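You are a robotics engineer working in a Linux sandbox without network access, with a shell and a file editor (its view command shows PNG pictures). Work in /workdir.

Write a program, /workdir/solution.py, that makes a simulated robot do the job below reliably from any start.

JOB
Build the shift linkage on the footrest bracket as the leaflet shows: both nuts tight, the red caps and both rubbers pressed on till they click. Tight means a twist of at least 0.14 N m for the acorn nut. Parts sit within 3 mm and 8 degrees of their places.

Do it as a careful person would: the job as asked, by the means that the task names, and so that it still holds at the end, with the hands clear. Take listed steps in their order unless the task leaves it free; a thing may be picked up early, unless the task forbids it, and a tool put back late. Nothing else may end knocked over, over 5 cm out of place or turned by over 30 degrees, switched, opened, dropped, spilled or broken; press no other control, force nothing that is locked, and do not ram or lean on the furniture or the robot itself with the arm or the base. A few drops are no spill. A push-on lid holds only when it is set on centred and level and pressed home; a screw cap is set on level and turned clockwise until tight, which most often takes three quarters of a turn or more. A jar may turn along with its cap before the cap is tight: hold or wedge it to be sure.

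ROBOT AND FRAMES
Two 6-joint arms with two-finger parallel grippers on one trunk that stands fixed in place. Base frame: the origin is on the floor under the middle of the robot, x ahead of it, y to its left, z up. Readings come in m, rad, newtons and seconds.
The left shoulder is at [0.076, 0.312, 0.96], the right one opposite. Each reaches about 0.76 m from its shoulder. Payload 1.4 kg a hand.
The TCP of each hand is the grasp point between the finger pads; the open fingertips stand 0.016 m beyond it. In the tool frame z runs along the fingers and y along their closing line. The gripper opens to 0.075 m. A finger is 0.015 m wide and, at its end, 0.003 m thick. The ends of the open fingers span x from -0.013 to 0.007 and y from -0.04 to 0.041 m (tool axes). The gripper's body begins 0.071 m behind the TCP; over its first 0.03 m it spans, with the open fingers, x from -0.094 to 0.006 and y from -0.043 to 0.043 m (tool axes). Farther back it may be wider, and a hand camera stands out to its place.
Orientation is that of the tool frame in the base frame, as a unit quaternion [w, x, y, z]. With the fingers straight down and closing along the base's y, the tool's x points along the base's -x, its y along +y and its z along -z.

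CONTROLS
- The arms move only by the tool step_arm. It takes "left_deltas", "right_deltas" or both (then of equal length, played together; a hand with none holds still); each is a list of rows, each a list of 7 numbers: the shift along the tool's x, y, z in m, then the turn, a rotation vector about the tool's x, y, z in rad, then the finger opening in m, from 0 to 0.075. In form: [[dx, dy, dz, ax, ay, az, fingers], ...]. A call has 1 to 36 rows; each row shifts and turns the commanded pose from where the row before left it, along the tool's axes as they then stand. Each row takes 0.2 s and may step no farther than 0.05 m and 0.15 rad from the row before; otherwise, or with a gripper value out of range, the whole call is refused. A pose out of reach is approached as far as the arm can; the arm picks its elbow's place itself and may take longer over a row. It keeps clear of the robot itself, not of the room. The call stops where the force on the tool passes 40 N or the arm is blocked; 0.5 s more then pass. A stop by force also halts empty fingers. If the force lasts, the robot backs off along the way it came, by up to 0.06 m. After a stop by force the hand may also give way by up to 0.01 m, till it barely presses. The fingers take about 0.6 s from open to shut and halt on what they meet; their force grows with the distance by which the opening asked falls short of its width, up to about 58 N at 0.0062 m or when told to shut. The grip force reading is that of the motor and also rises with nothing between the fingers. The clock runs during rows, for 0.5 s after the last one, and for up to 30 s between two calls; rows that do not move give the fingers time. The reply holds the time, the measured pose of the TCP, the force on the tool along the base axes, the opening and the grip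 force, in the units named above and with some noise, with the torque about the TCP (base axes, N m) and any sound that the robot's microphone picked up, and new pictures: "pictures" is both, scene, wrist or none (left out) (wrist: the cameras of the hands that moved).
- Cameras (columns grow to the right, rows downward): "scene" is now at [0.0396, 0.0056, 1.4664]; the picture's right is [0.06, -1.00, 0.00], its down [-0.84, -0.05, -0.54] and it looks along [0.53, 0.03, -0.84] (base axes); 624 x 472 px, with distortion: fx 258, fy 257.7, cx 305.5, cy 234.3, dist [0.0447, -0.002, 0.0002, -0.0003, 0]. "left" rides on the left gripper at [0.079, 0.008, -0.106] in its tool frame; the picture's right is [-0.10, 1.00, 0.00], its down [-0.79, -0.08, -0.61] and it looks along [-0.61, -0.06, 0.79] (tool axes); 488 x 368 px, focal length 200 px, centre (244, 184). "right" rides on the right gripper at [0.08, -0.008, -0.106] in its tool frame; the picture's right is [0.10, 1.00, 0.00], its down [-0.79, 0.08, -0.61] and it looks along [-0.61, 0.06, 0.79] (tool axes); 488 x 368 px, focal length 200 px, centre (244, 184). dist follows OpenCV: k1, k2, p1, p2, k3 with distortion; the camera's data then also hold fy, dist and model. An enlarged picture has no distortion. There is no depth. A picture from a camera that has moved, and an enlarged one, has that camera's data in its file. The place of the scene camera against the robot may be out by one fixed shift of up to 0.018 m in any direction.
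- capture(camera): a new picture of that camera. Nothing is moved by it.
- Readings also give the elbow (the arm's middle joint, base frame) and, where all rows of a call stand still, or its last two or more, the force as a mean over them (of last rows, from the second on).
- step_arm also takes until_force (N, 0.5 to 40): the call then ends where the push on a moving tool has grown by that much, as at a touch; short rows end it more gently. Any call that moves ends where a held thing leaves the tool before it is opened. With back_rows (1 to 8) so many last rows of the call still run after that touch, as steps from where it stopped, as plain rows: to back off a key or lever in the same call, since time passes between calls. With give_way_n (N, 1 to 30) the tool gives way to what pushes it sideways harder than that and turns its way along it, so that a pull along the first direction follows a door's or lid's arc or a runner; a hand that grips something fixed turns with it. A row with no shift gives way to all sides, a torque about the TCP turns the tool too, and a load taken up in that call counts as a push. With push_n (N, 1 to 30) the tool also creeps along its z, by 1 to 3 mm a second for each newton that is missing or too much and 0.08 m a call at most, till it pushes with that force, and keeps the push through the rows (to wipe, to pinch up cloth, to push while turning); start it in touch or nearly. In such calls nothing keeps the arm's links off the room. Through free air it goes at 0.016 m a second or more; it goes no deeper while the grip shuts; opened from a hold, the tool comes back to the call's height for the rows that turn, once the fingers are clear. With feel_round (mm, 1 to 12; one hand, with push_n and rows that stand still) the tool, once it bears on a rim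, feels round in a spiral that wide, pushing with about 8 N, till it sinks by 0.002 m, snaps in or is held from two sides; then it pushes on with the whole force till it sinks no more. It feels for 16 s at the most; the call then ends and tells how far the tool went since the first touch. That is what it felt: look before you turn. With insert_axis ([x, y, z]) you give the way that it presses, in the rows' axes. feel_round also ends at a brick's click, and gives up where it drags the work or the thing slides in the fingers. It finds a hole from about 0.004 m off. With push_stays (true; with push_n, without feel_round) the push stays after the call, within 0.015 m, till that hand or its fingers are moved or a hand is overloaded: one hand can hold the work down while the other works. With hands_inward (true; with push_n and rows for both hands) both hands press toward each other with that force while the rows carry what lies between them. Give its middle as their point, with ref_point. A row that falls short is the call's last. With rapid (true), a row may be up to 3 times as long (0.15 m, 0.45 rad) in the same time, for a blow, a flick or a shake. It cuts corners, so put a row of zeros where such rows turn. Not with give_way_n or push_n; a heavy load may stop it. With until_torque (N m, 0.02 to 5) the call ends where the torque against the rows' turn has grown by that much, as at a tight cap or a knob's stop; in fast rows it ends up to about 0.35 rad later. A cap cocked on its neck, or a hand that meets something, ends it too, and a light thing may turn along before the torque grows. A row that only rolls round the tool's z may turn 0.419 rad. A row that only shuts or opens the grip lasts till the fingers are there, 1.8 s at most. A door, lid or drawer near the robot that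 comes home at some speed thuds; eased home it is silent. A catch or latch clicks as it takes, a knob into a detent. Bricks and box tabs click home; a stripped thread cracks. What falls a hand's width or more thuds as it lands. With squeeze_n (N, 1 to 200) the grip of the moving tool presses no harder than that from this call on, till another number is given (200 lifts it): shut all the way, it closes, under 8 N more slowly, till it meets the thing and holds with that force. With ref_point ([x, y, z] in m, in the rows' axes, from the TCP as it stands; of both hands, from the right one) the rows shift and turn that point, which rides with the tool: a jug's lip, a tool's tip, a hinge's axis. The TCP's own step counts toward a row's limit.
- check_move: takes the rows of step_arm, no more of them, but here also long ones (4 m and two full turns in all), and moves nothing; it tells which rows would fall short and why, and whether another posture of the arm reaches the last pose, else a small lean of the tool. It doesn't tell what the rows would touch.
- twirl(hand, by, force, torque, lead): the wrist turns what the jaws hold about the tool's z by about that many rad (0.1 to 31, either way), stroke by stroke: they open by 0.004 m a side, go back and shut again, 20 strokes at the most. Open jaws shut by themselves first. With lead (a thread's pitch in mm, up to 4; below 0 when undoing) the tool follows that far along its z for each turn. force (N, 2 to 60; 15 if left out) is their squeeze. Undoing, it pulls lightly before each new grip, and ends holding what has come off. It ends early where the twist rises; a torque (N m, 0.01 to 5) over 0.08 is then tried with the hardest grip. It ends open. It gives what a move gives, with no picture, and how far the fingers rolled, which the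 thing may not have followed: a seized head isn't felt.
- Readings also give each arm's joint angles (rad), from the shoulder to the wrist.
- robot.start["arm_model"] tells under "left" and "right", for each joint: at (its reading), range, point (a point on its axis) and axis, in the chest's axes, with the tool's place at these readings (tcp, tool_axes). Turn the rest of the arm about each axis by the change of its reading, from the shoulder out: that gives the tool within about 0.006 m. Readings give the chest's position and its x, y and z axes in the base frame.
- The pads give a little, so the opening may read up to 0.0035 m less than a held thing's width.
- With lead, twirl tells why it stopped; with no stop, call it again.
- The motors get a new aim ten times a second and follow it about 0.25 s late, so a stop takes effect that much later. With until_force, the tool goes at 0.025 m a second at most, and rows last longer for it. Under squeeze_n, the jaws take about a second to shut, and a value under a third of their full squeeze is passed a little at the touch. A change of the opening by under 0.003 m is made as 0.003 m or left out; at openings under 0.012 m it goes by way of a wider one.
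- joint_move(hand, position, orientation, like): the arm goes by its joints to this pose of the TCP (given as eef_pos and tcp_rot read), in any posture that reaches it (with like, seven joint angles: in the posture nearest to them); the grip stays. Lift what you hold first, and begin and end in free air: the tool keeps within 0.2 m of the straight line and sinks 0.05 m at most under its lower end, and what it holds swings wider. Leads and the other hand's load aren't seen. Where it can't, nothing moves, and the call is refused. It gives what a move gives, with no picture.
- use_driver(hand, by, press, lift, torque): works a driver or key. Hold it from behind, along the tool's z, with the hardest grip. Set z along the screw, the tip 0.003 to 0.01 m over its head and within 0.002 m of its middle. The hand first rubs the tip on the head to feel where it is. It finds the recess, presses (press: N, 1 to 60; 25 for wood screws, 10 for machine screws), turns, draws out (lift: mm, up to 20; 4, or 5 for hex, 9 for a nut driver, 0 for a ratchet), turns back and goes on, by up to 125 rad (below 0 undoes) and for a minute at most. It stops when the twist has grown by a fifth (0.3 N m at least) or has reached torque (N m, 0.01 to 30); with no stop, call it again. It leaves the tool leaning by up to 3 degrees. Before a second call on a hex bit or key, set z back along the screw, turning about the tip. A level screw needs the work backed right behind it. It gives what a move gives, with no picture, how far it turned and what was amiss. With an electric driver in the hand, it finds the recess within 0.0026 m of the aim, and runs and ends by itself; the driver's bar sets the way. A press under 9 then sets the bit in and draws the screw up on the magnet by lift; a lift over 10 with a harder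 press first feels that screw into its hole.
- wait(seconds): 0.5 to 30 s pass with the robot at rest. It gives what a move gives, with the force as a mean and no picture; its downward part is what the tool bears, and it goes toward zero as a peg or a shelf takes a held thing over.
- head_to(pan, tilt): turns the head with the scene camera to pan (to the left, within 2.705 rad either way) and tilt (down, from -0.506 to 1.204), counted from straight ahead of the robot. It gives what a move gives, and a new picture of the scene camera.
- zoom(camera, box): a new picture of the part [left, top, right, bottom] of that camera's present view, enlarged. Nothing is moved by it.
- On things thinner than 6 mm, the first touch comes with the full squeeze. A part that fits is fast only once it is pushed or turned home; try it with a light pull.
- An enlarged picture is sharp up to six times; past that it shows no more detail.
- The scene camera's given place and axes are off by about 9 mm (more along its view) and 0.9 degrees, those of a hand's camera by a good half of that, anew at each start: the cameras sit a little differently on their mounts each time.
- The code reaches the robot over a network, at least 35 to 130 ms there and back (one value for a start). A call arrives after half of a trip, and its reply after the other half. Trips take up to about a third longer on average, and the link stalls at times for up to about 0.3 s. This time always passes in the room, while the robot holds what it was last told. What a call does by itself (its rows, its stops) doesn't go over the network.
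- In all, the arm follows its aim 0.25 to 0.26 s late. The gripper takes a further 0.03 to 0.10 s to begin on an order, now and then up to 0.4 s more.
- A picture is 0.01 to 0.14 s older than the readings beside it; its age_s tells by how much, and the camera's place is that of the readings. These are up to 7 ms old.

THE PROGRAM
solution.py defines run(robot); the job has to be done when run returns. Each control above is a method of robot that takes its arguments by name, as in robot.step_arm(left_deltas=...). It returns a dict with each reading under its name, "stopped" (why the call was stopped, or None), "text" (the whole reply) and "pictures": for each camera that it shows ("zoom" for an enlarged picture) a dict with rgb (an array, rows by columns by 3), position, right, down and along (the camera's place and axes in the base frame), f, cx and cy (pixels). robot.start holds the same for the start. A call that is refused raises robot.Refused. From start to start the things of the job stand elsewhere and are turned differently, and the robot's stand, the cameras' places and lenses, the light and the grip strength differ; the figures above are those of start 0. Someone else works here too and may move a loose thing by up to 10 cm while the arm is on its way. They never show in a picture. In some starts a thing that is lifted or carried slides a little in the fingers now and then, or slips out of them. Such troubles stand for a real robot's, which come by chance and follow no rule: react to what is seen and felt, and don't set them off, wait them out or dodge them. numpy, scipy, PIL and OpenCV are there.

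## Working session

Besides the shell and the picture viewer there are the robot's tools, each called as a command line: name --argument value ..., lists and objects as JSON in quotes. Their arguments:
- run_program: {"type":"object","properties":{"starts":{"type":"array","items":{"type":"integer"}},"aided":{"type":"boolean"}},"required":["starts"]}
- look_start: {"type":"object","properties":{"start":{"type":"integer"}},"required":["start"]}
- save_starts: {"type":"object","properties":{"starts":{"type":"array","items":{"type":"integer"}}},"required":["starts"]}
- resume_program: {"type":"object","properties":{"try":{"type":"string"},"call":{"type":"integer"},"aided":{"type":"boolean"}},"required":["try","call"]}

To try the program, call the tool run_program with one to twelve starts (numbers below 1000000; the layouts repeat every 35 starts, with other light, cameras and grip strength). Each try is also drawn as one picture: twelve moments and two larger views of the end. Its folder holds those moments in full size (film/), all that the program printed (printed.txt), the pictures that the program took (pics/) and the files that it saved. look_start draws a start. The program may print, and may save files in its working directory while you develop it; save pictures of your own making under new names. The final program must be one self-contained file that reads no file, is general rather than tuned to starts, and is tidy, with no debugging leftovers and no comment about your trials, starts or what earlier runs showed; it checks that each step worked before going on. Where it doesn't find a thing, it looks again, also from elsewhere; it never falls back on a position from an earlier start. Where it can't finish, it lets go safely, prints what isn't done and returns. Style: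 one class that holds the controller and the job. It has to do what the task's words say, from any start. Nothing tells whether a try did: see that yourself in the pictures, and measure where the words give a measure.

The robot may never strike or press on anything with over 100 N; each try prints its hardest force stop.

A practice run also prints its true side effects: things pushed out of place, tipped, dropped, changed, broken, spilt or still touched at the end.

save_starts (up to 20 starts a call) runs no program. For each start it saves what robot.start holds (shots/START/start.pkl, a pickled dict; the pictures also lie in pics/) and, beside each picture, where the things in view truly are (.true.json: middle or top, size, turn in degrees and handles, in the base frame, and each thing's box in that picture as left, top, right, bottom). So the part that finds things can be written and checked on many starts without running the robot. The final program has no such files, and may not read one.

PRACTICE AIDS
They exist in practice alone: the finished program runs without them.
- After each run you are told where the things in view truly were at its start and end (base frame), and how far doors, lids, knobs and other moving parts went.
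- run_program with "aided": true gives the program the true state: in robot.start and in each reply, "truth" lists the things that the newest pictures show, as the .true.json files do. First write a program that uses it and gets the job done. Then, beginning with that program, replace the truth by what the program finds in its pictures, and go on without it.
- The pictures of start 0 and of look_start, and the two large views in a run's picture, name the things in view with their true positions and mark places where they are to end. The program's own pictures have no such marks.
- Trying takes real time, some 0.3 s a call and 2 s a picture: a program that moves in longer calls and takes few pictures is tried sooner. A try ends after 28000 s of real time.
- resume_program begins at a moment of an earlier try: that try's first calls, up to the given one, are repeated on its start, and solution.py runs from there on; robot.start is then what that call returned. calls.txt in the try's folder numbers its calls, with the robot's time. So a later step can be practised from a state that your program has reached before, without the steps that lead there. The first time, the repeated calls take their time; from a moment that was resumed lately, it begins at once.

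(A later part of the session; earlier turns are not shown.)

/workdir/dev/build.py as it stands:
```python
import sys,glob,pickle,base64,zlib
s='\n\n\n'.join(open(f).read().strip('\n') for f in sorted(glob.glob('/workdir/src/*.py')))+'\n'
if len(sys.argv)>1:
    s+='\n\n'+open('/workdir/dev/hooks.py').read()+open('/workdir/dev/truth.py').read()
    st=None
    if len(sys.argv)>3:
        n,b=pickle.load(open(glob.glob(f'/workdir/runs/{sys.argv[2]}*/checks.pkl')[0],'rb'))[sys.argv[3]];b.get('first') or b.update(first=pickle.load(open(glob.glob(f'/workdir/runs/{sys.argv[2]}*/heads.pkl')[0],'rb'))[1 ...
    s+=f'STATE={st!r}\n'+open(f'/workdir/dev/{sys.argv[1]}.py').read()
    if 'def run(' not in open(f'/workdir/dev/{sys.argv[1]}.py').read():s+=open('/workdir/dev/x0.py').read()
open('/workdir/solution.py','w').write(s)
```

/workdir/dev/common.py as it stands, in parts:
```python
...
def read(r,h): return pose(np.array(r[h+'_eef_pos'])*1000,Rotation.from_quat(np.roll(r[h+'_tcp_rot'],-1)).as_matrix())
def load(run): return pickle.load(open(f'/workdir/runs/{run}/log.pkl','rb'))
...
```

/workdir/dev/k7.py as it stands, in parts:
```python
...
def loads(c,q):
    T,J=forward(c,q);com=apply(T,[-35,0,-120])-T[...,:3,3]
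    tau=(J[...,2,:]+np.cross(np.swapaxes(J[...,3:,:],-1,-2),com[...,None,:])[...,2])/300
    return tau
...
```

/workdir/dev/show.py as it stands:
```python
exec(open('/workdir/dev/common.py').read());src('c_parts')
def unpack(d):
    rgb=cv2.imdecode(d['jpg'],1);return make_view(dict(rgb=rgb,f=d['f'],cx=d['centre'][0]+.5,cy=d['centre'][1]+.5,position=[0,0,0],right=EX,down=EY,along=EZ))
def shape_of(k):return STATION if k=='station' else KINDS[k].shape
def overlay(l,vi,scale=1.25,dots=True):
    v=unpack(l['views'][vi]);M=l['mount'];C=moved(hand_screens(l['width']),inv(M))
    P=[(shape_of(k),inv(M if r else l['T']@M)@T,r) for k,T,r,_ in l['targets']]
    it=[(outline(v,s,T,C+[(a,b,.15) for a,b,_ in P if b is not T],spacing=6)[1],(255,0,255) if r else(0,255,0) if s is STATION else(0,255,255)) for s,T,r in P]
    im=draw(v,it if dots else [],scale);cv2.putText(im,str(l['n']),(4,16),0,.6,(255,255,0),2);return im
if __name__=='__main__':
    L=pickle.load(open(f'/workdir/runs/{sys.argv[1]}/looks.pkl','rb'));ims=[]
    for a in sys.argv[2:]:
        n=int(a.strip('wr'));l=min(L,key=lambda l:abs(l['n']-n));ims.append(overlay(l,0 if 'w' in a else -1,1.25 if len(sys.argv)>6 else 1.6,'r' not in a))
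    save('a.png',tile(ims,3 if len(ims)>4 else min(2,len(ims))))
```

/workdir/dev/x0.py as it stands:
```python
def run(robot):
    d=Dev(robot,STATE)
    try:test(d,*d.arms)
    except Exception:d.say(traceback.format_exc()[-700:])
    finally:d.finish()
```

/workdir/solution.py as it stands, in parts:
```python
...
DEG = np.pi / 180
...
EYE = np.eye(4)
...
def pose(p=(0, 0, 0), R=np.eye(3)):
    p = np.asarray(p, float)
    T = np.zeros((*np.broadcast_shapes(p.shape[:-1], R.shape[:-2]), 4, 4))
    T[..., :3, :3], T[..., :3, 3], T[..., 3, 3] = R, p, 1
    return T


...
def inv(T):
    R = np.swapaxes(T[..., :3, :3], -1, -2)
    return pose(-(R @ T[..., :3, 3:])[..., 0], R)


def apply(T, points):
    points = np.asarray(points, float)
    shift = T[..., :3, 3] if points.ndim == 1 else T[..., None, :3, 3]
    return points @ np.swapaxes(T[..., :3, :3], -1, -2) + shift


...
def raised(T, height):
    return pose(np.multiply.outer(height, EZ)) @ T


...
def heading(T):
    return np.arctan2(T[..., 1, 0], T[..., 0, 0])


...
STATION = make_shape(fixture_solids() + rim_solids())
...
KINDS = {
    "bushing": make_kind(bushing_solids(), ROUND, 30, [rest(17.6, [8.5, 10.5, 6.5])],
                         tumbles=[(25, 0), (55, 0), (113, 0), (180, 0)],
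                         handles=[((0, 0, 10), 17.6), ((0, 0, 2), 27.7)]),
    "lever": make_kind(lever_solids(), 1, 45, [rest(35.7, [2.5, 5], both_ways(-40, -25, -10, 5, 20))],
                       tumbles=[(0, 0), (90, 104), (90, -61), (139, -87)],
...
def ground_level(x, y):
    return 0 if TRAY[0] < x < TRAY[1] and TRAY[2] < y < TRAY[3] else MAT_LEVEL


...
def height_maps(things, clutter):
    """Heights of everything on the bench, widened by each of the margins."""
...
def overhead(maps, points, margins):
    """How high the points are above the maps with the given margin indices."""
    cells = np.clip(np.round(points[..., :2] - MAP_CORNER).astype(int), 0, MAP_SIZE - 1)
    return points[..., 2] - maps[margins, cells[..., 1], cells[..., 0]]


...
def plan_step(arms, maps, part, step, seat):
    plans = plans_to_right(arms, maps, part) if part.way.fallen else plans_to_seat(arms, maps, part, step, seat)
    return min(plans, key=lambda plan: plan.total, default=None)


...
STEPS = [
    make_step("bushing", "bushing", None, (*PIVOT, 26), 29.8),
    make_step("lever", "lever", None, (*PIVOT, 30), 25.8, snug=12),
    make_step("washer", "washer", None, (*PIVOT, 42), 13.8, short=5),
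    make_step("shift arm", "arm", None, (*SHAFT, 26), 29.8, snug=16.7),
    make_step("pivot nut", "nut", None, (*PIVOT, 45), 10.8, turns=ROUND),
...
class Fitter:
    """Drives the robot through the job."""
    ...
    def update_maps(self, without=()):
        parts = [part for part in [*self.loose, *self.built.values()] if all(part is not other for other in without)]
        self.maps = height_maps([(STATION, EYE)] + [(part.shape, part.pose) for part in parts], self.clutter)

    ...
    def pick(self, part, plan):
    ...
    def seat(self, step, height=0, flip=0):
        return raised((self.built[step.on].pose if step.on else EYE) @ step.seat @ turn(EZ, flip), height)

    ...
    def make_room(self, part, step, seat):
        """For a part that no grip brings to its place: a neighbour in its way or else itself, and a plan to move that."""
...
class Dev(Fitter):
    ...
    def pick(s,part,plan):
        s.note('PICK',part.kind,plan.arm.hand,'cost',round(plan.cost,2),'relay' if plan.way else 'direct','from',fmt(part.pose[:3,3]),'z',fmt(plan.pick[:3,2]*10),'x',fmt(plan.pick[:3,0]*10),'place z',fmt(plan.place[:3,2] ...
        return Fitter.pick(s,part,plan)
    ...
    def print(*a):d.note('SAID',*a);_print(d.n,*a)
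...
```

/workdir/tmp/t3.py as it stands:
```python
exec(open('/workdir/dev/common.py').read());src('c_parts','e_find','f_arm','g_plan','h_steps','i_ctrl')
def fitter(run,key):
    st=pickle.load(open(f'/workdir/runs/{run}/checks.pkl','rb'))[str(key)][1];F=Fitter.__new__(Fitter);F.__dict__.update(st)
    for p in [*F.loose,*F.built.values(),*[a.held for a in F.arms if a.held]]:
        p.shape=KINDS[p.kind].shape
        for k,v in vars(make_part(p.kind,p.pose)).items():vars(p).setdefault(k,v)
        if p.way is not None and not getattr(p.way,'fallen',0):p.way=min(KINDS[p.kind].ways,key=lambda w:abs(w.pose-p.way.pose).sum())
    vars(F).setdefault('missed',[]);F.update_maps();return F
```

```bash
cd /workdir; for d in runs/054* runs/053*; do echo $d $(stat -c %y $d/solution.py | cut -c12-19) $(stat -c %y $d/log.txt | cut -c12-19) $(stat -c %y $d/film.png | cut -c12-19) $(tail -1 $d/printed.txt) $(wc -l < $d/calls.txt); done; head -c 600 runs/055_start21/calls.txt
export OMP_NUM_THREADS=1; cat > tmp/mc.py <<'E'
# Monte Carlo: displace a part, see whether some plan exists
__name__='x';exec(open('/workdir/dev/ff.py').read());exec(open('/workdir/tmp/t3.py').read().split('\n',1)[1])
rng=np.random.default_rng(int(sys.argv[1]));t00=time.time();runs=[f.split('/')[-2] for f in sorted(glob.glob('/workdir/runs/05[1-4]*/checks.pkl'))];N=0;C={}
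while time.time()-t00<float(sys.argv[2]):
    run=rng.choice(runs);step=STEPS[rng.choice([0,1,3,4,5,7,8,9,10])]
    if run not in C:C[run]=pickle.load(open(f'/workdir/runs/{run}/checks.pkl','rb'))
    if step.name not in C[run]:continue
    F=Fitter.__new__(Fitter);F.__dict__.update(pickle.loads(pickle.dumps(C[run][step.name][1])))
    if not hasattr(F,'missed'):F.missed=[]
    try:
        for p in [*F.loose,*F.built.values()]:
            p.shape=KINDS[p.kind].shape
            if p.way is not None and not getattr(p.way,'fallen',0):p.way=min(KINDS[p.kind].ways,key=lambda w:abs(w.pose-p.way.pose).sum())
        P=[p for p in F.loose if p.kind==step.kind];part=P[rng.integers(len(P))]
    except Exception as e:continue
    if part.way.fallen:continue
    F.update_maps(without=[part])
    base=height_maps([(STATION,EYE)]+[(p.shape,p.pose) for p in F.loose if p is not part],F.clutter)
    for k in range(50):
        a=rng.uniform(0,6.283);d=rng.uniform(40,100);T=pose([d*np.cos(a),d*np.sin(a),0])@part.pose;c=apply(T,part.shape.points.mean(0));g=ground_level(*c[:2])
        T=raised(T,g-apply(T,part.shape.points)[:,2].min());pts=apply(T,part.shape.points[::4]);pts[:,2]=g
        if (overhead(base,pts,0)==0).all() and -165<c[0]<230 and abs(c[1])<400:break
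    else:continue
    part.pose=T;seat=F.seat(step);N+=1;t0=time.time()
    plan=plan_step(F.arms,F.maps,part,step,seat)
    if plan:continue
    try:p,plan=F.make_room(part,step,seat);o=f'{"self" if p is part else p.kind} {plan.cost:.1f} z {plan.pick[:3,2]}'
    except RuntimeError:o='NONE'
    print(run,step.name,c.round(),round(heading(T)/DEG),'lying'*part.way.lying,'base',(c+inv(F.arms[0].base)[:3,3]).round()[:2],o,f'{time.time()-t0:.0f}s',flush=True)
print(N,'samples')
E
(python3 tmp/mc.py 1 170 > tmp/o0 2>&1 & python3 tmp/mc.py 2 170 > tmp/o1 2>&1; wait); cat tmp/o0 tmp/o1
```

```text
Shell command timed out.
Tool interaction exceeded 880.0 seconds.
```

```bash

```

```text
(no output)
```

```bash
pkill -f mc.py; cd /workdir; cat tmp/o0 tmp/o1; free -m; ps aux --sort=-%mem | head -5
```

```text
               total        used        free      shared  buff/cache   available
Mem:            3984         298        3776          13          66        3685
Swap:              0           0           0
USER       PID %CPU %MEM    VSZ   RSS TTY      STAT START   TIME COMMAND
root         1  0.4  0.3  67456 13352 ?        S<Ll  2026   8:21 /process_api --firecracker-init --addr 0.0.0.0:2024 --max-ws-buffer-size 32768 --block-local-connections --log-vsock-port 5002 --control-vsock-port 5001 --listen-vsock-port 2024 --tcp-readiness-only --auth-required
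agent    18808  0.0  0.1   5392  4316 ?        Ss   07:43   0:00 bash /dev/fd/3
agent    18825  0.0  0.1   7112  4240 ?        R    07:43   0:00 ps aux --sort=-%mem
```

```bash
cd /workdir; for d in runs/054* ; do echo $d $(stat -c %y $d/solution.py | cut -c12-19) $(stat -c %y $d/log.txt | cut -c12-19) $(stat -c %y $d/film.png | cut -c12-19) $(tail -1 $d/printed.txt) $(wc -l < $d/calls.txt) $(du -sh $d/checks.pkl | cut -f1); done; head -c 400 runs/055_start21/calls.txt; df -h /workdir | tail -1
export OMP_NUM_THREADS=1; cat > tmp/mc.py <<'E'
# Monte Carlo: displace a part, see whether some plan exists
__name__='x';exec(open('/workdir/dev/ff.py').read());exec(open('/workdir/tmp/t3.py').read().split('\n',1)[1])
rng=np.random.default_rng(int(sys.argv[1]));t00=time.time();runs=[f.split('/')[-2] for f in sorted(glob.glob('/workdir/runs/05[1-4]*/checks.pkl'))];N=0
while time.time()-t00<float(sys.argv[2]):
  run=rng.choice(runs);C=pickle.load(open(f'/workdir/runs/{run}/checks.pkl','rb'))
  for si in (0,1,3,4,5,7,8,9,10):
    step=STEPS[si]
    if step.name not in C or time.time()-t00>float(sys.argv[2]):continue
    F=Fitter.__new__(Fitter);F.__dict__.update(C[step.name][1]);F.missed=[]
    try:
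        for p in [*F.loose,*F.built.values()]:
            p.shape=KINDS[p.kind].shape
            if p.way is not None and not getattr(p.way,'fallen',0):p.way=min(KINDS[p.kind].ways,key=lambda w:abs(w.pose-p.way.pose).sum())
        P=[p for p in F.loose if p.kind==step.kind];part=P[rng.integers(len(P))]
    except Exception as e:continue
    if part.way.fallen:continue
    F.update_maps(without=[part])
    base=height_maps([(STATION,EYE)]+[(p.shape,p.pose) for p in F.loose if p is not part],F.clutter)
    for k in range(50):
        a=rng.uniform(0,6.283);d=rng.uniform(40,100);T=pose([d*np.cos(a),d*np.sin(a),0])@part.pose;c=apply(T,part.shape.points.mean(0));g=ground_level(*c[:2])
        T=raised(T,g-apply(T,part.shape.points)[:,2].min());pts=apply(T,part.shape.points[::4]);pts[:,2]=g
        if (overhead(base,pts,0)==0).all() and -165<c[0]<230 and abs(c[1])<400:break
    else:continue
    part.pose=T;seat=F.seat(step);N+=1;t0=time.time()
    plan=plan_step(F.arms,F.maps,part,step,seat)
    if plan:continue
    try:p,plan=F.make_room(part,step,seat);o=f'{"self" if p is part else p.kind} {plan.cost:.1f} z {plan.pick[:3,2]}'
    except RuntimeError:o='NONE'
    print(N,run,step.name,c.round(),round(heading(T)/DEG),'lying'*part.way.lying,'base',(c+inv(F.arms[0].base)[:3,3]).round()[:2],o,f'{time.time()-t0:.0f}s',flush=True)
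import resource;print(N,'samples',resource.getrusage(0).ru_maxrss/1e3,'MB')
E
ulimit -v 1800000; (timeout -s KILL 130 python3 tmp/mc.py 1 90 > tmp/o0 2>&1 & timeout -s KILL 130 python3 tmp/mc.py 2 90 > tmp/o1 2>&1; wait); cat tmp/o0 tmp/o1
```

```text
runs/054_start20 05:33:36 06:19:21 00:00:00 2743s real 307s cpu 1634 54M
runs/054_start21 05:33:21 06:17:30 00:00:00 2647s real 415s cpu 1470 58M
runs/054_start22 05:33:34 05:58:36 00:00:00 1500s real 286s cpu 953 42M
runs/054_start23 05:33:21 06:20:02 00:00:00 2799s real 351s cpu 1636 58M
runs/054_start24 05:33:35 06:18:22 00:00:00 2684s real 327s cpu 1476 57M
runs/054_start25 05:33:48 05:51:42 00:00:00 1069s real 227s cpu 851 48M
runs/054_start26 05:33:47 05:52:09 00:00:00 1096s real 315s cpu 815 37M
runs/054_start27 05:33:21 06:13:45 00:00:00 2423s real 296s cpu 1472 57M
runs/054_start28 05:33:35 06:15:44 00:00:00 2528s real 323s cpu 1453 59M
runs/054_start29 05:33:21 06:19:59 00:00:00 2796s real 352s cpu 1665 60M
1 4.4 s step_arm
2 9.1 s step_arm
3 10.3 s head_to
4 10.5 s zoom
5 12.2 s capture
6 12.3 s zoom
7 12.4 s zoom
8 12.6 s zoom
9 12.8 s zoom
10 12.9 s zoom
11 13.1 s zoom
12 13.2 s zoom
13 14.2 s capture
14 14.3 s zoom
15 14.4 s zoom
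16 14.6 s zoom
17 14.7 s zoom
18 14.9 s zoom
19 15.0 s zoom
20 15.1 s zoom
21 33.7 s step_arm
22 33.8 s capture
23 33.9 s zoom
24 39.0 s step_arm
25 39.1 s capture
26 47/dev/vda        252G  9.7G   72G  12% /
41 samples 309.212 MB
52 samples 342.556 MB
```

```bash
cd /workdir; for r in 051 052 053 054 055; do echo $r $(ls -d runs/$r* | wc -l) $(stat -c %y runs/$r*/solution.py | cut -c12-19 | sort | head -1) $(stat -c %y runs/$r*/log.txt | cut -c12-19 | sort | tail -1) dirs $(stat -c %y runs/$r*/film | cut -c12-19 | sort | tr '\n' ' '); done; ls -lt --time-style=full-iso tmp | head -30 | awk '{print substr($7,1,8),$9}' | tr '\n' ' '; rm -rf tmp/src_056; cp -r src tmp/src_056; python3 dev/build.py; awk 'length>120' solution.py; python3 dev/build.py r1
```

```text
051 8 00:27:51 00:46:14 dirs 00:36:42 00:38:03 00:40:42 00:41:53 00:43:21 00:43:43 00:45:22 00:46:34
052 10 01:29:57 02:32:01 dirs 01:32:24 02:14:49 02:15:16 02:15:59 02:18:43 02:19:58 02:23:42 02:23:54 02:26:20 02:32:36
053 10 03:00:45 04:37:55 dirs 03:37:48 03:44:53 03:52:05 03:52:06 03:52:29 03:57:38 03:59:16 04:05:24 04:08:33 04:38:33
054 10 05:33:21 06:20:02 dirs 05:52:02 05:52:22 05:58:53 06:14:13 06:16:11 06:17:58 06:18:51 06:19:50 06:20:29 06:20:30
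055 2 07:21:26 07:26:27 dirs 07:26:06 07:26:34
  07:45:28 o0 07:45:26 o1 07:43:53 mc.py 07:28:15 q37.py 07:28:05 e63.py 07:27:25 e62.py 07:27:00 q36.py 07:20:28 q35.py 07:20:28 e61.py 07:19:36 q34.py 07:18:52 a.png 07:18:50 q33.py 07:16:58 q31.out 07:16:43 q32.py 07:16:43 q31.py 07:16:43 e60.py 07:16:00 q30.py 07:15:29 q29.py 07:14:33 q28.py 07:14:16 q27.py 07:13:34 why.py 05:32:52 src_054 05:31:51 q26.py 05:31:17 ed62.py 05:27:55 q25.py 05:27:55 ed61.py 05:27:34 q21.py 05:27:34 q20.py 05:27:34 ed60.py         """For a part that no grip brings to its place: a neighbour in its way or else itself, and a plan to move that."""
```

```bash
cd /workdir; sed -i 's/"""For a part that no grip brings to its place: a neighbour in its way or else itself, and a plan to move that."""/"""For a part that no grip brings to its place: a neighbour in its way, or itself, and a plan to move it."""/' src/i_ctrl.py; rm -rf tmp/src_056; cp -r src tmp/src_056; python3 dev/build.py; awk 'length>120' solution.py; python3 dev/build.py r1; python3 -m py_compile solution.py
```

```text
(no output)
```

run_program --starts '[30,31,32,33,34,56,57,60,61,63]'

```text
start 30: the program ran to its end; ended at 1653 s after 1531 calls; force stops 0; side effects: none; picture: runs/056_start30/film.png
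truly, at the start (base frame, m): pivot bushing middle [0.357, 0.267, 0.752], turned 169.0 degrees; shift lever middle [0.541, 0.319, 0.768], turned -163.0 degrees; thrust washer middle [0.39, 0.335, 0.759], turned -90.0 degrees; shift arm middle [0.406, -0.145, 0.76], turned -123.0 degrees; shift rod middle [0.585, 0.07, 0.764], turned -90.0 degrees; acorn nut middle [0.45, 0.27, 0.753], turned -90.0 degrees; acorn nut middle [0.475, -0.162, 0.753], turned -127.0 degrees; rod retaining cap middle [0.648, 0.322, 0.747], turned 0.0 degrees; rod retaining cap middle [0.626, -0.192, 0.751], turned -106.0 degrees; small toe rubber middle [0.595, -0.129, 0.754], turned 54.0 degrees; large foot peg rubber middle [0.457, -0.296, 0.756], turned 143.0 degrees; footrest bracket middle [0.465, 0.08, 0.797], turned -90.0 degrees; lock spring middle [0.437, -0.46, 0.756], turned -90.0 degrees; blue job tray middle [0.49, 0.08, 0.746], turned -90.0 degrees; adjuster nut middle [0.436, -0.38, 0.752], turned -90.0 degrees; washer rest middle [0.39, 0.335, 0.751], turned -90.0 degrees
truly, at the end (base frame, m): shift lever middle [0.475, 0.11, 0.798], turned -89.0 degrees; thrust washer middle [0.46, 0.121, 0.787], turned 149.0 degrees; shift arm middle [0.442, -0.02, 0.786], turned -89.0 degrees; shift rod middle [0.415, 0.05, 0.79], turned -90.0 degrees; acorn nut middle [0.46, 0.12, 0.798], turned -156.0 degrees; acorn nut middle [0.46, -0.02, 0.798], turned -23.0 degrees; rod retaining cap middle [0.415, 0.119, 0.802], turned 1.0 degrees; rod retaining cap middle [0.415, -0.02, 0.801], turned -105.0 degrees; small toe rubber middle [0.536, 0.091, 0.806], turned -178.0 degrees; large foot peg rubber middle [0.485, 0.18, 0.814], turned 107.0 degrees; lock spring middle [0.437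, -0.46, 0.756], turned -90.0 degrees; adjuster nut middle [0.436, -0.38, 0.752], turned -90.0 degrees; washer rest middle [0.39, 0.335, 0.751], turned -90.0 degrees; release parts board middle [0.473, -0.45, 0.75], turned -90.0 degrees; outer release ramp middle [0.493, -0.505, 0.752], turned -90.0 degrees; inner release ramp middle [0.497, -0.406, 0.752], turned 65.0 degrees
1531 The shift linkage is built.
4002s real 327s cpu

start 31: the program ran to its end; ended at 1890 s after 1521 calls; force stops 0; side effects: none; picture: runs/056_start31/film.png
truly, at the start (base frame, m): pivot bushing middle [0.446, 0.295, 0.752], turned -168.0 degrees; shift lever middle [0.562, 0.371, 0.768], turned -105.0 degrees; thrust washer middle [0.44, 0.385, 0.759], turned -90.0 degrees; shift arm middle [0.426, -0.096, 0.76], turned -32.0 degrees; shift rod middle [0.635, 0.12, 0.764], turned -90.0 degrees; acorn nut middle [0.5, 0.32, 0.753], turned -90.0 degrees; acorn nut middle [0.653, -0.114, 0.753], turned -33.0 degrees; rod retaining cap middle [0.678, 0.402, 0.751], turned 60.0 degrees; rod retaining cap middle [0.389, -0.25, 0.747], turned 68.0 degrees; small toe rubber middle [0.551, -0.109, 0.754], turned 122.0 degrees; large foot peg rubber middle [0.519, -0.253, 0.756], turned -110.0 degrees; washer rest middle [0.44, 0.385, 0.751], turned -90.0 degrees; adjuster nut middle [0.486, -0.33, 0.752], turned -90.0 degrees; footrest bracket middle [0.515, 0.13, 0.797], turned -90.0 degrees; blue job tray middle [0.54, 0.13, 0.746], turned -90.0 degrees; inner release ramp middle [0.547, -0.356, 0.752], turned 65.0 degrees
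truly, at the end (base frame, m): shift lever middle [0.526, 0.16, 0.798], turned -88.0 degrees; thrust washer middle [0.51, 0.17, 0.787], turned 152.0 degrees; shift arm middle [0.492, 0.029, 0.786], turned -87.0 degrees; shift rod middle [0.466, 0.098, 0.79], turned -90.0 degrees; acorn nut middle [0.51, 0.17, 0.798], turned 141.0 degrees; acorn nut middle [0.51, 0.03, 0.798], turned -36.0 degrees; rod retaining cap middle [0.466, 0.167, 0.802], turned 64.0 degrees; rod retaining cap middle [0.465, 0.028, 0.801], turned 176.0 degrees; small toe rubber middle [0.587, 0.142, 0.806], turned 167.0 degrees; large foot peg rubber middle [0.535, 0.23, 0.814], turned 121.0 degrees; washer rest middle [0.44, 0.385, 0.751], turned -90.0 degrees; lock spring middle [0.487, -0.41, 0.756], turned -90.0 degrees; adjuster nut middle [0.486, -0.33, 0.752], turned -90.0 degrees; release parts board middle [0.523, -0.4, 0.75], turned -90.0 degrees; outer release ramp middle [0.543, -0.455, 0.752], turned -90.0 degrees; inner release ramp middle [0.547, -0.356, 0.752], turned 65.0 degrees
1521 The shift linkage is built.
4443s real 347s cpu

start 32: the program ran to its end; ended at 1688 s after 1622 calls; force stops 0; side effects: none; picture: runs/056_start32/film.png
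truly, at the start (base frame, m): pivot bushing middle [0.342, 0.48, 0.748], turned 22.0 degrees; shift lever middle [0.422, 0.365, 0.768], turned 177.0 degrees; thrust washer middle [0.34, 0.385, 0.759], turned -90.0 degrees; shift arm middle [0.438, -0.099, 0.76], turned 24.0 degrees; shift rod middle [0.535, 0.12, 0.764], turned -90.0 degrees; acorn nut middle [0.356, 0.318, 0.753], turned 69.0 degrees; acorn nut middle [0.495, -0.244, 0.749], turned 4.0 degrees; rod retaining cap middle [0.608, 0.331, 0.747], turned 122.0 degrees; rod retaining cap middle [0.357, -0.219, 0.747], turned -88.0 degrees; small toe rubber middle [0.316, -0.079, 0.754], turned 29.0 degrees; large foot peg rubber middle [0.469, -0.16, 0.76], turned 70.0 degrees; footrest bracket middle [0.415, 0.13, 0.797], turned -90.0 degrees; washer rest middle [0.34, 0.385, 0.751], turned -90.0 degrees; blue job tray middle [0.44, 0.13, 0.746], turned -90.0 degrees; rod rest middle [0.535, 0.12, 0.752], turned -90.0 degrees; adjuster nut middle [0.386, -0.33, 0.752], turned -90.0 degrees
truly, at the end (base frame, m): shift lever middle [0.424, 0.159, 0.798], turned -93.0 degrees; thrust washer middle [0.41, 0.17, 0.787], turned 146.0 degrees; shift arm middle [0.392, 0.031, 0.786], turned -91.0 degrees; shift rod middle [0.365, 0.102, 0.79], turned -90.0 degrees; acorn nut middle [0.41, 0.17, 0.798], turned -38.0 degrees; acorn nut middle [0.41, 0.03, 0.798], turned 100.0 degrees; rod retaining cap middle [0.365, 0.172, 0.802], turned 118.0 degrees; rod retaining cap middle [0.365, 0.031, 0.801], turned -59.0 degrees; small toe rubber middle [0.483, 0.136, 0.806], turned 178.0 degrees; large foot peg rubber middle [0.435, 0.23, 0.814], turned 68.0 degrees; washer rest middle [0.34, 0.385, 0.751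], turned -90.0 degrees; lock spring middle [0.387, -0.41, 0.756], turned -90.0 degrees; outer release ramp middle [0.443, -0.455, 0.752], turned -90.0 degrees; release parts board middle [0.423, -0.4, 0.75], turned -90.0 degrees; adjuster nut middle [0.386, -0.33, 0.752], turned -90.0 degrees; inner release ramp middle [0.447, -0.356, 0.752], turned 65.0 degrees
1622 The shift linkage is built.
4225s real 338s cpu

start 33: the program ran to its end; ended at 2133 s after 1772 calls; force stops 0; side effects: none; picture: runs/056_start33/film.png
truly, at the start (base frame, m): pivot bushing middle [0.516, 0.38, 0.748], turned -84.0 degrees; shift lever middle [0.562, 0.271, 0.768], turned -105.0 degrees; thrust washer middle [0.44, 0.285, 0.759], turned -90.0 degrees; shift arm middle [0.544, -0.164, 0.76], turned 34.0 degrees; shift rod middle [0.635, 0.02, 0.764], turned -90.0 degrees; acorn nut middle [0.5, 0.22, 0.753], turned -90.0 degrees; acorn nut middle [0.498, -0.344, 0.749], turned -52.0 degrees; rod retaining cap middle [0.676, 0.207, 0.751], turned 169.0 degrees; rod retaining cap middle [0.678, -0.276, 0.751], turned -174.0 degrees; small toe rubber middle [0.667, -0.205, 0.754], turned -176.0 degrees; large foot peg rubber middle [0.449, -0.25, 0.76], turned -66.0 degrees; washer rest middle [0.44, 0.285, 0.751], turned -90.0 degrees; lock spring middle [0.487, -0.51, 0.756], turned -90.0 degrees; adjuster nut middle [0.486, -0.43, 0.752], turned -90.0 degrees; release parts board middle [0.523, -0.5, 0.75], turned -90.0 degrees; inner release ramp middle [0.547, -0.456, 0.752], turned 65.0 degrees
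truly, at the end (base frame, m): shift lever middle [0.525, 0.061, 0.798], turned -87.0 degrees; thrust washer middle [0.51, 0.07, 0.787], turned 133.0 degrees; shift arm middle [0.491, -0.071, 0.786], turned -87.0 degrees; shift rod middle [0.465, -0.003, 0.79], turned -90.0 degrees; acorn nut middle [0.51, 0.07, 0.798], turned -170.0 degrees; acorn nut middle [0.51, -0.07, 0.798], turned 82.0 degrees; rod retaining cap middle [0.465, 0.068, 0.802], turned 176.0 degrees; rod retaining cap middle [0.465, -0.072, 0.801], turned -172.0 degrees; small toe rubber middle [0.586, 0.043, 0.806], turned 166.0 degrees; large foot peg rubber middle [0.535, 0.13, 0.814], turned -29.0 degrees; lock spring middle [0.487, -0.51, 0.756], turned -90.0 degrees; adjuster nut middle [0.486, -0.43, 0.752], turned -90.0 degrees; washer rest middle [0.44, 0.285, 0.751], turned -90.0 degrees; release parts board middle [0.523, -0.5, 0.75], turned -90.0 degrees; outer release ramp middle [0.543, -0.555, 0.752], turned -90.0 degrees; inner release ramp middle [0.547, -0.456, 0.752], turned 65.0 degrees
1379 shift arm's cap: no click was heard
1772 The shift linkage is built.
5063s real 391s cpu

start 34: the program ran to its end; ended at 1764 s after 1498 calls; force stops 0; side effects: none; picture: runs/056_start34/film.png
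truly, at the start (base frame, m): pivot bushing middle [0.401, 0.262, 0.752], turned 71.0 degrees; shift lever middle [0.508, 0.33, 0.768], turned -85.0 degrees; thrust washer middle [0.39, 0.335, 0.759], turned -90.0 degrees; shift arm middle [0.511, -0.116, 0.76], turned 166.0 degrees; shift rod middle [0.585, 0.07, 0.764], turned -90.0 degrees; acorn nut middle [0.45, 0.27, 0.753], turned -90.0 degrees; rod retaining cap middle [0.651, 0.272, 0.747], turned 160.0 degrees; rod retaining cap middle [0.351, -0.185, 0.751], turned -174.0 degrees; small toe rubber middle [0.404, -0.16, 0.754], turned -43.0 degrees; large foot peg rubber middle [0.611, -0.164, 0.76], turned -16.0 degrees; washer rest middle [0.39, 0.335, 0.751], turned -90.0 degrees; adjuster nut middle [0.436, -0.38, 0.752], turned -90.0 degrees; footrest bracket middle [0.465, 0.08, 0.797], turned -90.0 degrees; blue job tray middle [0.49, 0.08, 0.746], turned -90.0 degrees; inner release ramp middle [0.497, -0.406, 0.752], turned 65.0 degrees; lock spring middle [0.437, -0.46, 0.756], turned -90.0 degrees
truly, at the end (base frame, m): shift lever middle [0.476, 0.11, 0.798], turned -90.0 degrees; thrust washer middle [0.46, 0.12, 0.787], turned 147.0 degrees; shift arm middle [0.442, -0.02, 0.786], turned -90.0 degrees; shift rod middle [0.415, 0.05, 0.79], turned -90.0 degrees; acorn nut middle [0.46, 0.12, 0.798], turned -158.0 degrees; acorn nut middle [0.46, -0.02, 0.798], turned 113.0 degrees; rod retaining cap middle [0.416, 0.12, 0.802], turned 156.0 degrees; rod retaining cap middle [0.416, -0.02, 0.801], turned -175.0 degrees; small toe rubber middle [0.536, 0.09, 0.806], turned -74.0 degrees; large foot peg rubber middle [0.486, 0.18, 0.814], turned 122.0 degrees; lock spring middle [0.437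, -0.46, 0.756], turned -90.0 degrees; washer rest middle [0.39, 0.335, 0.751], turned -90.0 degrees; adjuster nut middle [0.436, -0.38, 0.752], turned -90.0 degrees; release parts board middle [0.473, -0.45, 0.75], turned -90.0 degrees; outer release ramp middle [0.493, -0.505, 0.752], turned -90.0 degrees; inner release ramp middle [0.497, -0.406, 0.752], turned 65.0 degrees
1366 toe rubber: the toe rubber is not where it was seen
1498 The shift linkage is built.
4261s real 351s cpu

start 56: the program ran to its end; ended at 1912 s after 1671 calls; force stops 0; side effects: none; picture: runs/056_start56/film.png
truly, at the start (base frame, m): pivot bushing middle [0.391, 0.283, 0.752], turned -116.0 degrees; shift lever middle [0.512, 0.321, 0.768], turned -105.0 degrees; thrust washer middle [0.39, 0.335, 0.759], turned -90.0 degrees; shift arm middle [0.47, -0.088, 0.76], turned 87.0 degrees; shift rod middle [0.585, 0.07, 0.764], turned -90.0 degrees; acorn nut middle [0.45, 0.27, 0.753], turned -90.0 degrees; acorn nut middle [0.402, -0.301, 0.749], turned 53.0 degrees; rod retaining cap middle [0.548, 0.249, 0.751], turned 99.0 degrees; rod retaining cap middle [0.519, -0.181, 0.751], turned 93.0 degrees; small toe rubber middle [0.353, -0.106, 0.754], turned 0.0 degrees; large foot peg rubber middle [0.658, -0.167, 0.756], turned -3.0 degrees; footrest bracket middle [0.465, 0.08, 0.797], turned -90.0 degrees; washer rest middle [0.39, 0.335, 0.751], turned -90.0 degrees; blue job tray middle [0.49, 0.08, 0.746], turned -90.0 degrees; rod rest middle [0.585, 0.07, 0.752], turned -90.0 degrees; adjuster nut middle [0.436, -0.38, 0.752], turned -90.0 degrees
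truly, at the end (base frame, m): shift lever middle [0.475, 0.111, 0.798], turned -87.0 degrees; thrust washer middle [0.46, 0.12, 0.787], turned 147.0 degrees; shift arm middle [0.442, -0.021, 0.786], turned -88.0 degrees; shift rod middle [0.415, 0.048, 0.79], turned -90.0 degrees; acorn nut middle [0.46, 0.12, 0.798], turned -157.0 degrees; acorn nut middle [0.46, -0.02, 0.798], turned -159.0 degrees; rod retaining cap middle [0.415, 0.117, 0.802], turned 92.0 degrees; rod retaining cap middle [0.415, -0.022, 0.801], turned -57.0 degrees; small toe rubber middle [0.537, 0.094, 0.806], turned 167.0 degrees; large foot peg rubber middle [0.485, 0.18, 0.814], turned -145.0 degrees; lock spring middle [0.437, -0.46, 0.756], turned -90.0 degrees; washer rest middle [0.39, 0.335, 0.751], turned -90.0 degrees; adjuster nut middle [0.436, -0.38, 0.752], turned -90.0 degrees; release parts board middle [0.473, -0.45, 0.75], turned -90.0 degrees; outer release ramp middle [0.493, -0.505, 0.752], turned -90.0 degrees; inner release ramp middle [0.497, -0.406, 0.752], turned 65.0 degrees
153 lever: the left arm was stopped on its way: stopped in row 4 (left hand): the held thing left the tool; the commanded pose is now the measured one
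154 lever: the lever has slipped out of the fingers
1005 lever's cap: the cap is not where it was seen
1671 The shift linkage is built.
4579s real 392s cpu

start 57: the program ran to its end; ended at 1817 s after 1397 calls; force stops 0; side effects: none; picture: runs/056_start57/film.png
truly, at the start (base frame, m): pivot bushing middle [0.44, 0.22, 0.752], turned -90.0 degrees; shift lever middle [0.562, 0.271, 0.768], turned -105.0 degrees; thrust washer middle [0.44, 0.285, 0.759], turned -90.0 degrees; shift arm middle [0.468, -0.147, 0.76], turned 69.0 degrees; shift rod middle [0.635, 0.02, 0.764], turned -90.0 degrees; acorn nut middle [0.5, 0.22, 0.753], turned -90.0 degrees; acorn nut middle [0.585, -0.285, 0.753], turned -18.0 degrees; rod retaining cap middle [0.668, 0.211, 0.751], turned -52.0 degrees; rod retaining cap middle [0.51, -0.313, 0.747], turned 26.0 degrees; small toe rubber middle [0.563, -0.157, 0.754], turned 66.0 degrees; large foot peg rubber middle [0.6, -0.235, 0.787], turned -90.0 degrees; washer rest middle [0.44, 0.285, 0.751], turned -90.0 degrees; lock spring middle [0.487, -0.51, 0.756], turned -90.0 degrees; adjuster nut middle [0.486, -0.43, 0.752], turned -90.0 degrees; release parts board middle [0.523, -0.5, 0.75], turned -90.0 degrees; inner release ramp middle [0.547, -0.456, 0.752], turned 65.0 degrees
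truly, at the end (base frame, m): shift lever middle [0.525, 0.059, 0.798], turned -92.0 degrees; thrust washer middle [0.511, 0.07, 0.787], turned 105.0 degrees; shift arm middle [0.492, -0.07, 0.786], turned -90.0 degrees; shift rod middle [0.635, 0.02, 0.764], turned -90.0 degrees; acorn nut middle [0.511, 0.07, 0.798], turned -154.0 degrees; acorn nut middle [0.51, -0.07, 0.798], turned 22.0 degrees; rod retaining cap middle [0.668, 0.211, 0.751], turned -52.0 degrees; rod retaining cap middle [0.51, -0.313, 0.747], turned 26.0 degrees; small toe rubber middle [0.563, -0.157, 0.754], turned 66.0 degrees; large foot peg rubber middle [0.428, -0.05, 0.787], turned -90.0 degrees; lock spring middle [0.487, -0.51, 0.756], turned -90.0 degrees; adjuster nut middle [0.486, -0.43, 0.752], turned -90.0 degrees; washer rest middle [0.441, 0.285, 0.751], turned -90.0 degrees; release parts board middle [0.523, -0.5, 0.75], turned -90.0 degrees; inner release ramp middle [0.547, -0.456, 0.752], turned 65.0 degrees; outer release ramp middle [0.543, -0.555, 0.752], turned -90.0 degrees
390 pivot nut: the nut is not where it was seen
654 shaft nut: the nut is not where it was seen
670 shaft nut: the nut is not where it was seen
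686 shaft nut: the nut is not where it was seen
695 shaft nut: no grip brings the nut to its place
703 shaft nut: no grip brings the nut to its place
711 shaft nut: no grip brings the nut to its place
726 shaft nut: the nut is not where it was seen
1183 rod: no grip brings the rod to its place
1199 rod: the rod is not where it was seen
1224 rod: the fingers did not shut on the rod
1241 rod: the rod is not where it was seen
1257 rod: the rod is not where it was seen
1273 rod: the rod is not where it was seen
1289 rod: the rod is not where it was seen
1305 rod: the rod is not where it was seen
1321 rod: the rod is not where it was seen
1337 rod: the rod is not where it was seen
1346 rod: no grip brings the rod to its place
1362 rod: the rod is not where it was seen
1378 rod: the rod is not where it was seen
1395 rod: the rod is not where it was seen
1395 the rod is given up
1397 Not done: rod, lever's cap, shift arm's cap, peg rubber, toe rubber
3847s real 479s cpu

start 60: the program ran to its end; ended at 1757 s after 1506 calls; force stops 0; side effects: none; picture: runs/056_start60/film.png
truly, at the start (base frame, m): pivot bushing middle [0.44, 0.22, 0.752], turned -90.0 degrees; shift lever middle [0.562, 0.271, 0.768], turned -105.0 degrees; thrust washer middle [0.44, 0.285, 0.759], turned -90.0 degrees; shift arm middle [0.453, -0.178, 0.76], turned -65.0 degrees; shift rod middle [0.635, 0.02, 0.764], turned -90.0 degrees; acorn nut middle [0.5, 0.22, 0.753], turned -90.0 degrees; acorn nut middle [0.478, -0.286, 0.753], turned -70.0 degrees; rod retaining cap middle [0.659, 0.221, 0.751], turned 135.0 degrees; rod retaining cap middle [0.54, -0.232, 0.751], turned -64.0 degrees; small toe rubber middle [0.57, -0.159, 0.754], turned -70.0 degrees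; large foot peg rubber middle [0.663, -0.212, 0.76], turned 8.0 degrees; lock spring middle [0.487, -0.51, 0.756], turned -90.0 degrees; adjuster nut middle [0.486, -0.43, 0.752], turned -90.0 degrees; washer rest middle [0.44, 0.285, 0.751], turned -90.0 degrees; release parts board middle [0.523, -0.5, 0.75], turned -90.0 degrees; inner release ramp middle [0.547, -0.456, 0.752], turned 65.0 degrees
truly, at the end (base frame, m): shift lever middle [0.524, 0.059, 0.798], turned -91.0 degrees; thrust washer middle [0.509, 0.07, 0.787], turned 161.0 degrees; shift arm middle [0.491, -0.07, 0.786], turned -91.0 degrees; shift rod middle [0.464, 0.0, 0.79], turned -90.0 degrees; acorn nut middle [0.51, 0.07, 0.798], turned -69.0 degrees; acorn nut middle [0.51, -0.07, 0.798], turned 83.0 degrees; rod retaining cap middle [0.464, 0.071, 0.802], turned 134.0 degrees; rod retaining cap middle [0.465, -0.069, 0.801], turned 149.0 degrees; small toe rubber middle [0.584, 0.038, 0.806], turned 166.0 degrees; large foot peg rubber middle [0.535, 0.13, 0.814], turned 65.0 degrees; lock spring middle [0.487, -0.51, 0.756], turned -90.0 degrees; adjuster nut middle [0.486, -0.43, 0.752], turned -90.0 degrees; release parts board middle [0.523, -0.5, 0.75], turned -90.0 degrees; washer rest middle [0.44, 0.285, 0.751], turned -90.0 degrees; inner release ramp middle [0.547, -0.456, 0.752], turned 65.0 degrees; outer release ramp middle [0.543, -0.555, 0.752], turned -90.0 degrees
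1506 The shift linkage is built.
4236s real 345s cpu

start 61: the program ran to its end; ended at 1740 s after 1522 calls; force stops 0; side effects: none; picture: runs/056_start61/film.png
truly, at the start (base frame, m): pivot bushing middle [0.225, 0.403, 0.748], turned 35.0 degrees; shift lever middle [0.412, 0.421, 0.768], turned -105.0 degrees; thrust washer middle [0.29, 0.435, 0.759], turned -90.0 degrees; shift arm middle [0.29, -0.018, 0.76], turned 27.0 degrees; shift rod middle [0.485, 0.17, 0.764], turned -90.0 degrees; acorn nut middle [0.35, 0.37, 0.753], turned -90.0 degrees; acorn nut middle [0.261, -0.193, 0.749], turned 122.0 degrees; rod retaining cap middle [0.476, 0.49, 0.751], turned 49.0 degrees; rod retaining cap middle [0.529, -0.166, 0.747], turned -65.0 degrees; small toe rubber middle [0.476, -0.043, 0.754], turned -91.0 degrees; large foot peg rubber middle [0.295, -0.125, 0.76], turned -95.0 degrees; footrest bracket middle [0.365, 0.18, 0.797], turned -90.0 degrees; blue job tray middle [0.39, 0.18, 0.746], turned -90.0 degrees; washer rest middle [0.29, 0.435, 0.751], turned -90.0 degrees; rod rest middle [0.485, 0.17, 0.752], turned -90.0 degrees; adjuster nut middle [0.336, -0.28, 0.752], turned -90.0 degrees
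truly, at the end (base frame, m): shift lever middle [0.375, 0.211, 0.798], turned -87.0 degrees; thrust washer middle [0.36, 0.22, 0.787], turned 162.0 degrees; shift arm middle [0.342, 0.079, 0.786], turned -87.0 degrees; shift rod middle [0.315, 0.148, 0.79], turned -90.0 degrees; acorn nut middle [0.36, 0.22, 0.798], turned -158.0 degrees; acorn nut middle [0.36, 0.08, 0.798], turned 154.0 degrees; rod retaining cap middle [0.315, 0.218, 0.802], turned -37.0 degrees; rod retaining cap middle [0.315, 0.078, 0.801], turned 138.0 degrees; small toe rubber middle [0.436, 0.194, 0.806], turned 152.0 degrees; large foot peg rubber middle [0.385, 0.28, 0.814], turned 7.0 degrees; washer rest middle [0.29, 0.435, 0.751], turned -90.0 degrees; lock spring middle [0.337, -0.36, 0.756], turned -90.0 degrees; outer release ramp middle [0.393, -0.405, 0.752], turned -90.0 degrees; release parts board middle [0.373, -0.35, 0.75], turned -90.0 degrees; adjuster nut middle [0.336, -0.28, 0.752], turned -90.0 degrees; inner release ramp middle [0.397, -0.306, 0.752], turned 65.0 degrees
1522 The shift linkage is built.
4238s real 345s cpu

start 63: the program did not end by itself; ended at 1507 s after 1287 calls; force stops 0; side effects: none; picture: runs/056_start63/film.png
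truly, at the start (base frame, m): pivot bushing middle [0.29, 0.32, 0.752], turned -90.0 degrees; shift lever middle [0.397, 0.42, 0.768], turned 111.0 degrees; thrust washer middle [0.29, 0.385, 0.759], turned -90.0 degrees; shift arm middle [0.288, -0.089, 0.76], turned -96.0 degrees; shift rod middle [0.485, 0.12, 0.764], turned -90.0 degrees; acorn nut middle [0.419, 0.297, 0.753], turned 108.0 degrees; acorn nut middle [0.358, -0.22, 0.749], turned 104.0 degrees; rod retaining cap middle [0.487, -0.211, 0.747], turned 172.0 degrees; small toe rubber middle [0.52, -0.045, 0.754], turned -171.0 degrees; large foot peg rubber middle [0.489, -0.126, 0.76], turned 95.0 degrees; footrest bracket middle [0.365, 0.13, 0.797], turned -90.0 degrees; lock spring middle [0.337, -0.41, 0.756], turned -90.0 degrees; blue job tray middle [0.39, 0.13, 0.746], turned -90.0 degrees; outer release ramp middle [0.393, -0.455, 0.752], turned -90.0 degrees; release parts board middle [0.373, -0.4, 0.75], turned -90.0 degrees; adjuster nut middle [0.336, -0.33, 0.752], turned -90.0 degrees
truly, at the end (base frame, m): shift lever middle [0.374, 0.161, 0.798], turned -91.0 degrees; thrust washer middle [0.36, 0.171, 0.787], turned 147.0 degrees; shift arm middle [0.342, 0.031, 0.786], turned -91.0 degrees; shift rod middle [0.315, 0.101, 0.789], turned -90.0 degrees; acorn nut middle [0.36, 0.17, 0.798], turned 22.0 degrees; acorn nut middle [0.36, 0.03, 0.798], turned 172.0 degrees; rod retaining cap middle [0.315, 0.172, 0.801], turned 5.0 degrees; rod retaining cap middle [0.315, 0.031, 0.801], turned -101.0 degrees; small toe rubber middle [0.52, -0.045, 0.754], turned -171.0 degrees; large foot peg rubber middle [0.385, 0.23, 0.814], turned 14.0 degrees; lock spring middle [0.337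, -0.41, 0.756], turned -90.0 degrees; washer rest middle [0.29, 0.385, 0.751], turned -90.0 degrees; outer release ramp middle [0.393, -0.455, 0.752], turned -90.0 degrees; release parts board middle [0.373, -0.4, 0.75], turned -90.0 degrees; adjuster nut middle [0.336, -0.33, 0.752], turned -90.0 degrees; inner release ramp middle [0.397, -0.356, 0.752], turned 65.0 degrees
```

```bash
cd /workdir; rm -rf runs/056*/pics; for d in runs/056* ; do echo $d $(stat -c %y $d/solution.py | cut -c12-19) $(stat -c %y $d/film | cut -c12-19) $(tail -1 $d/printed.txt); done
```

```text
runs/056_start30 07:46:47 08:54:06 4002s real 327s cpu
runs/056_start31 07:46:47 09:01:29 4443s real 347s cpu
runs/056_start32 07:47:04 08:58:06 4225s real 338s cpu
runs/056_start33 07:47:16 09:12:29 5063s real 391s cpu
runs/056_start34 07:46:48 08:58:25 4261s real 351s cpu
runs/056_start56 07:47:04 09:04:04 4579s real 392s cpu
runs/056_start57 07:47:02 08:51:54 3847s real 479s cpu
runs/056_start60 07:47:17 08:58:32 4236s real 345s cpu
runs/056_start61 07:47:03 08:58:19 4238s real 345s cpu
runs/056_start63 07:46:47 08:48:48
```

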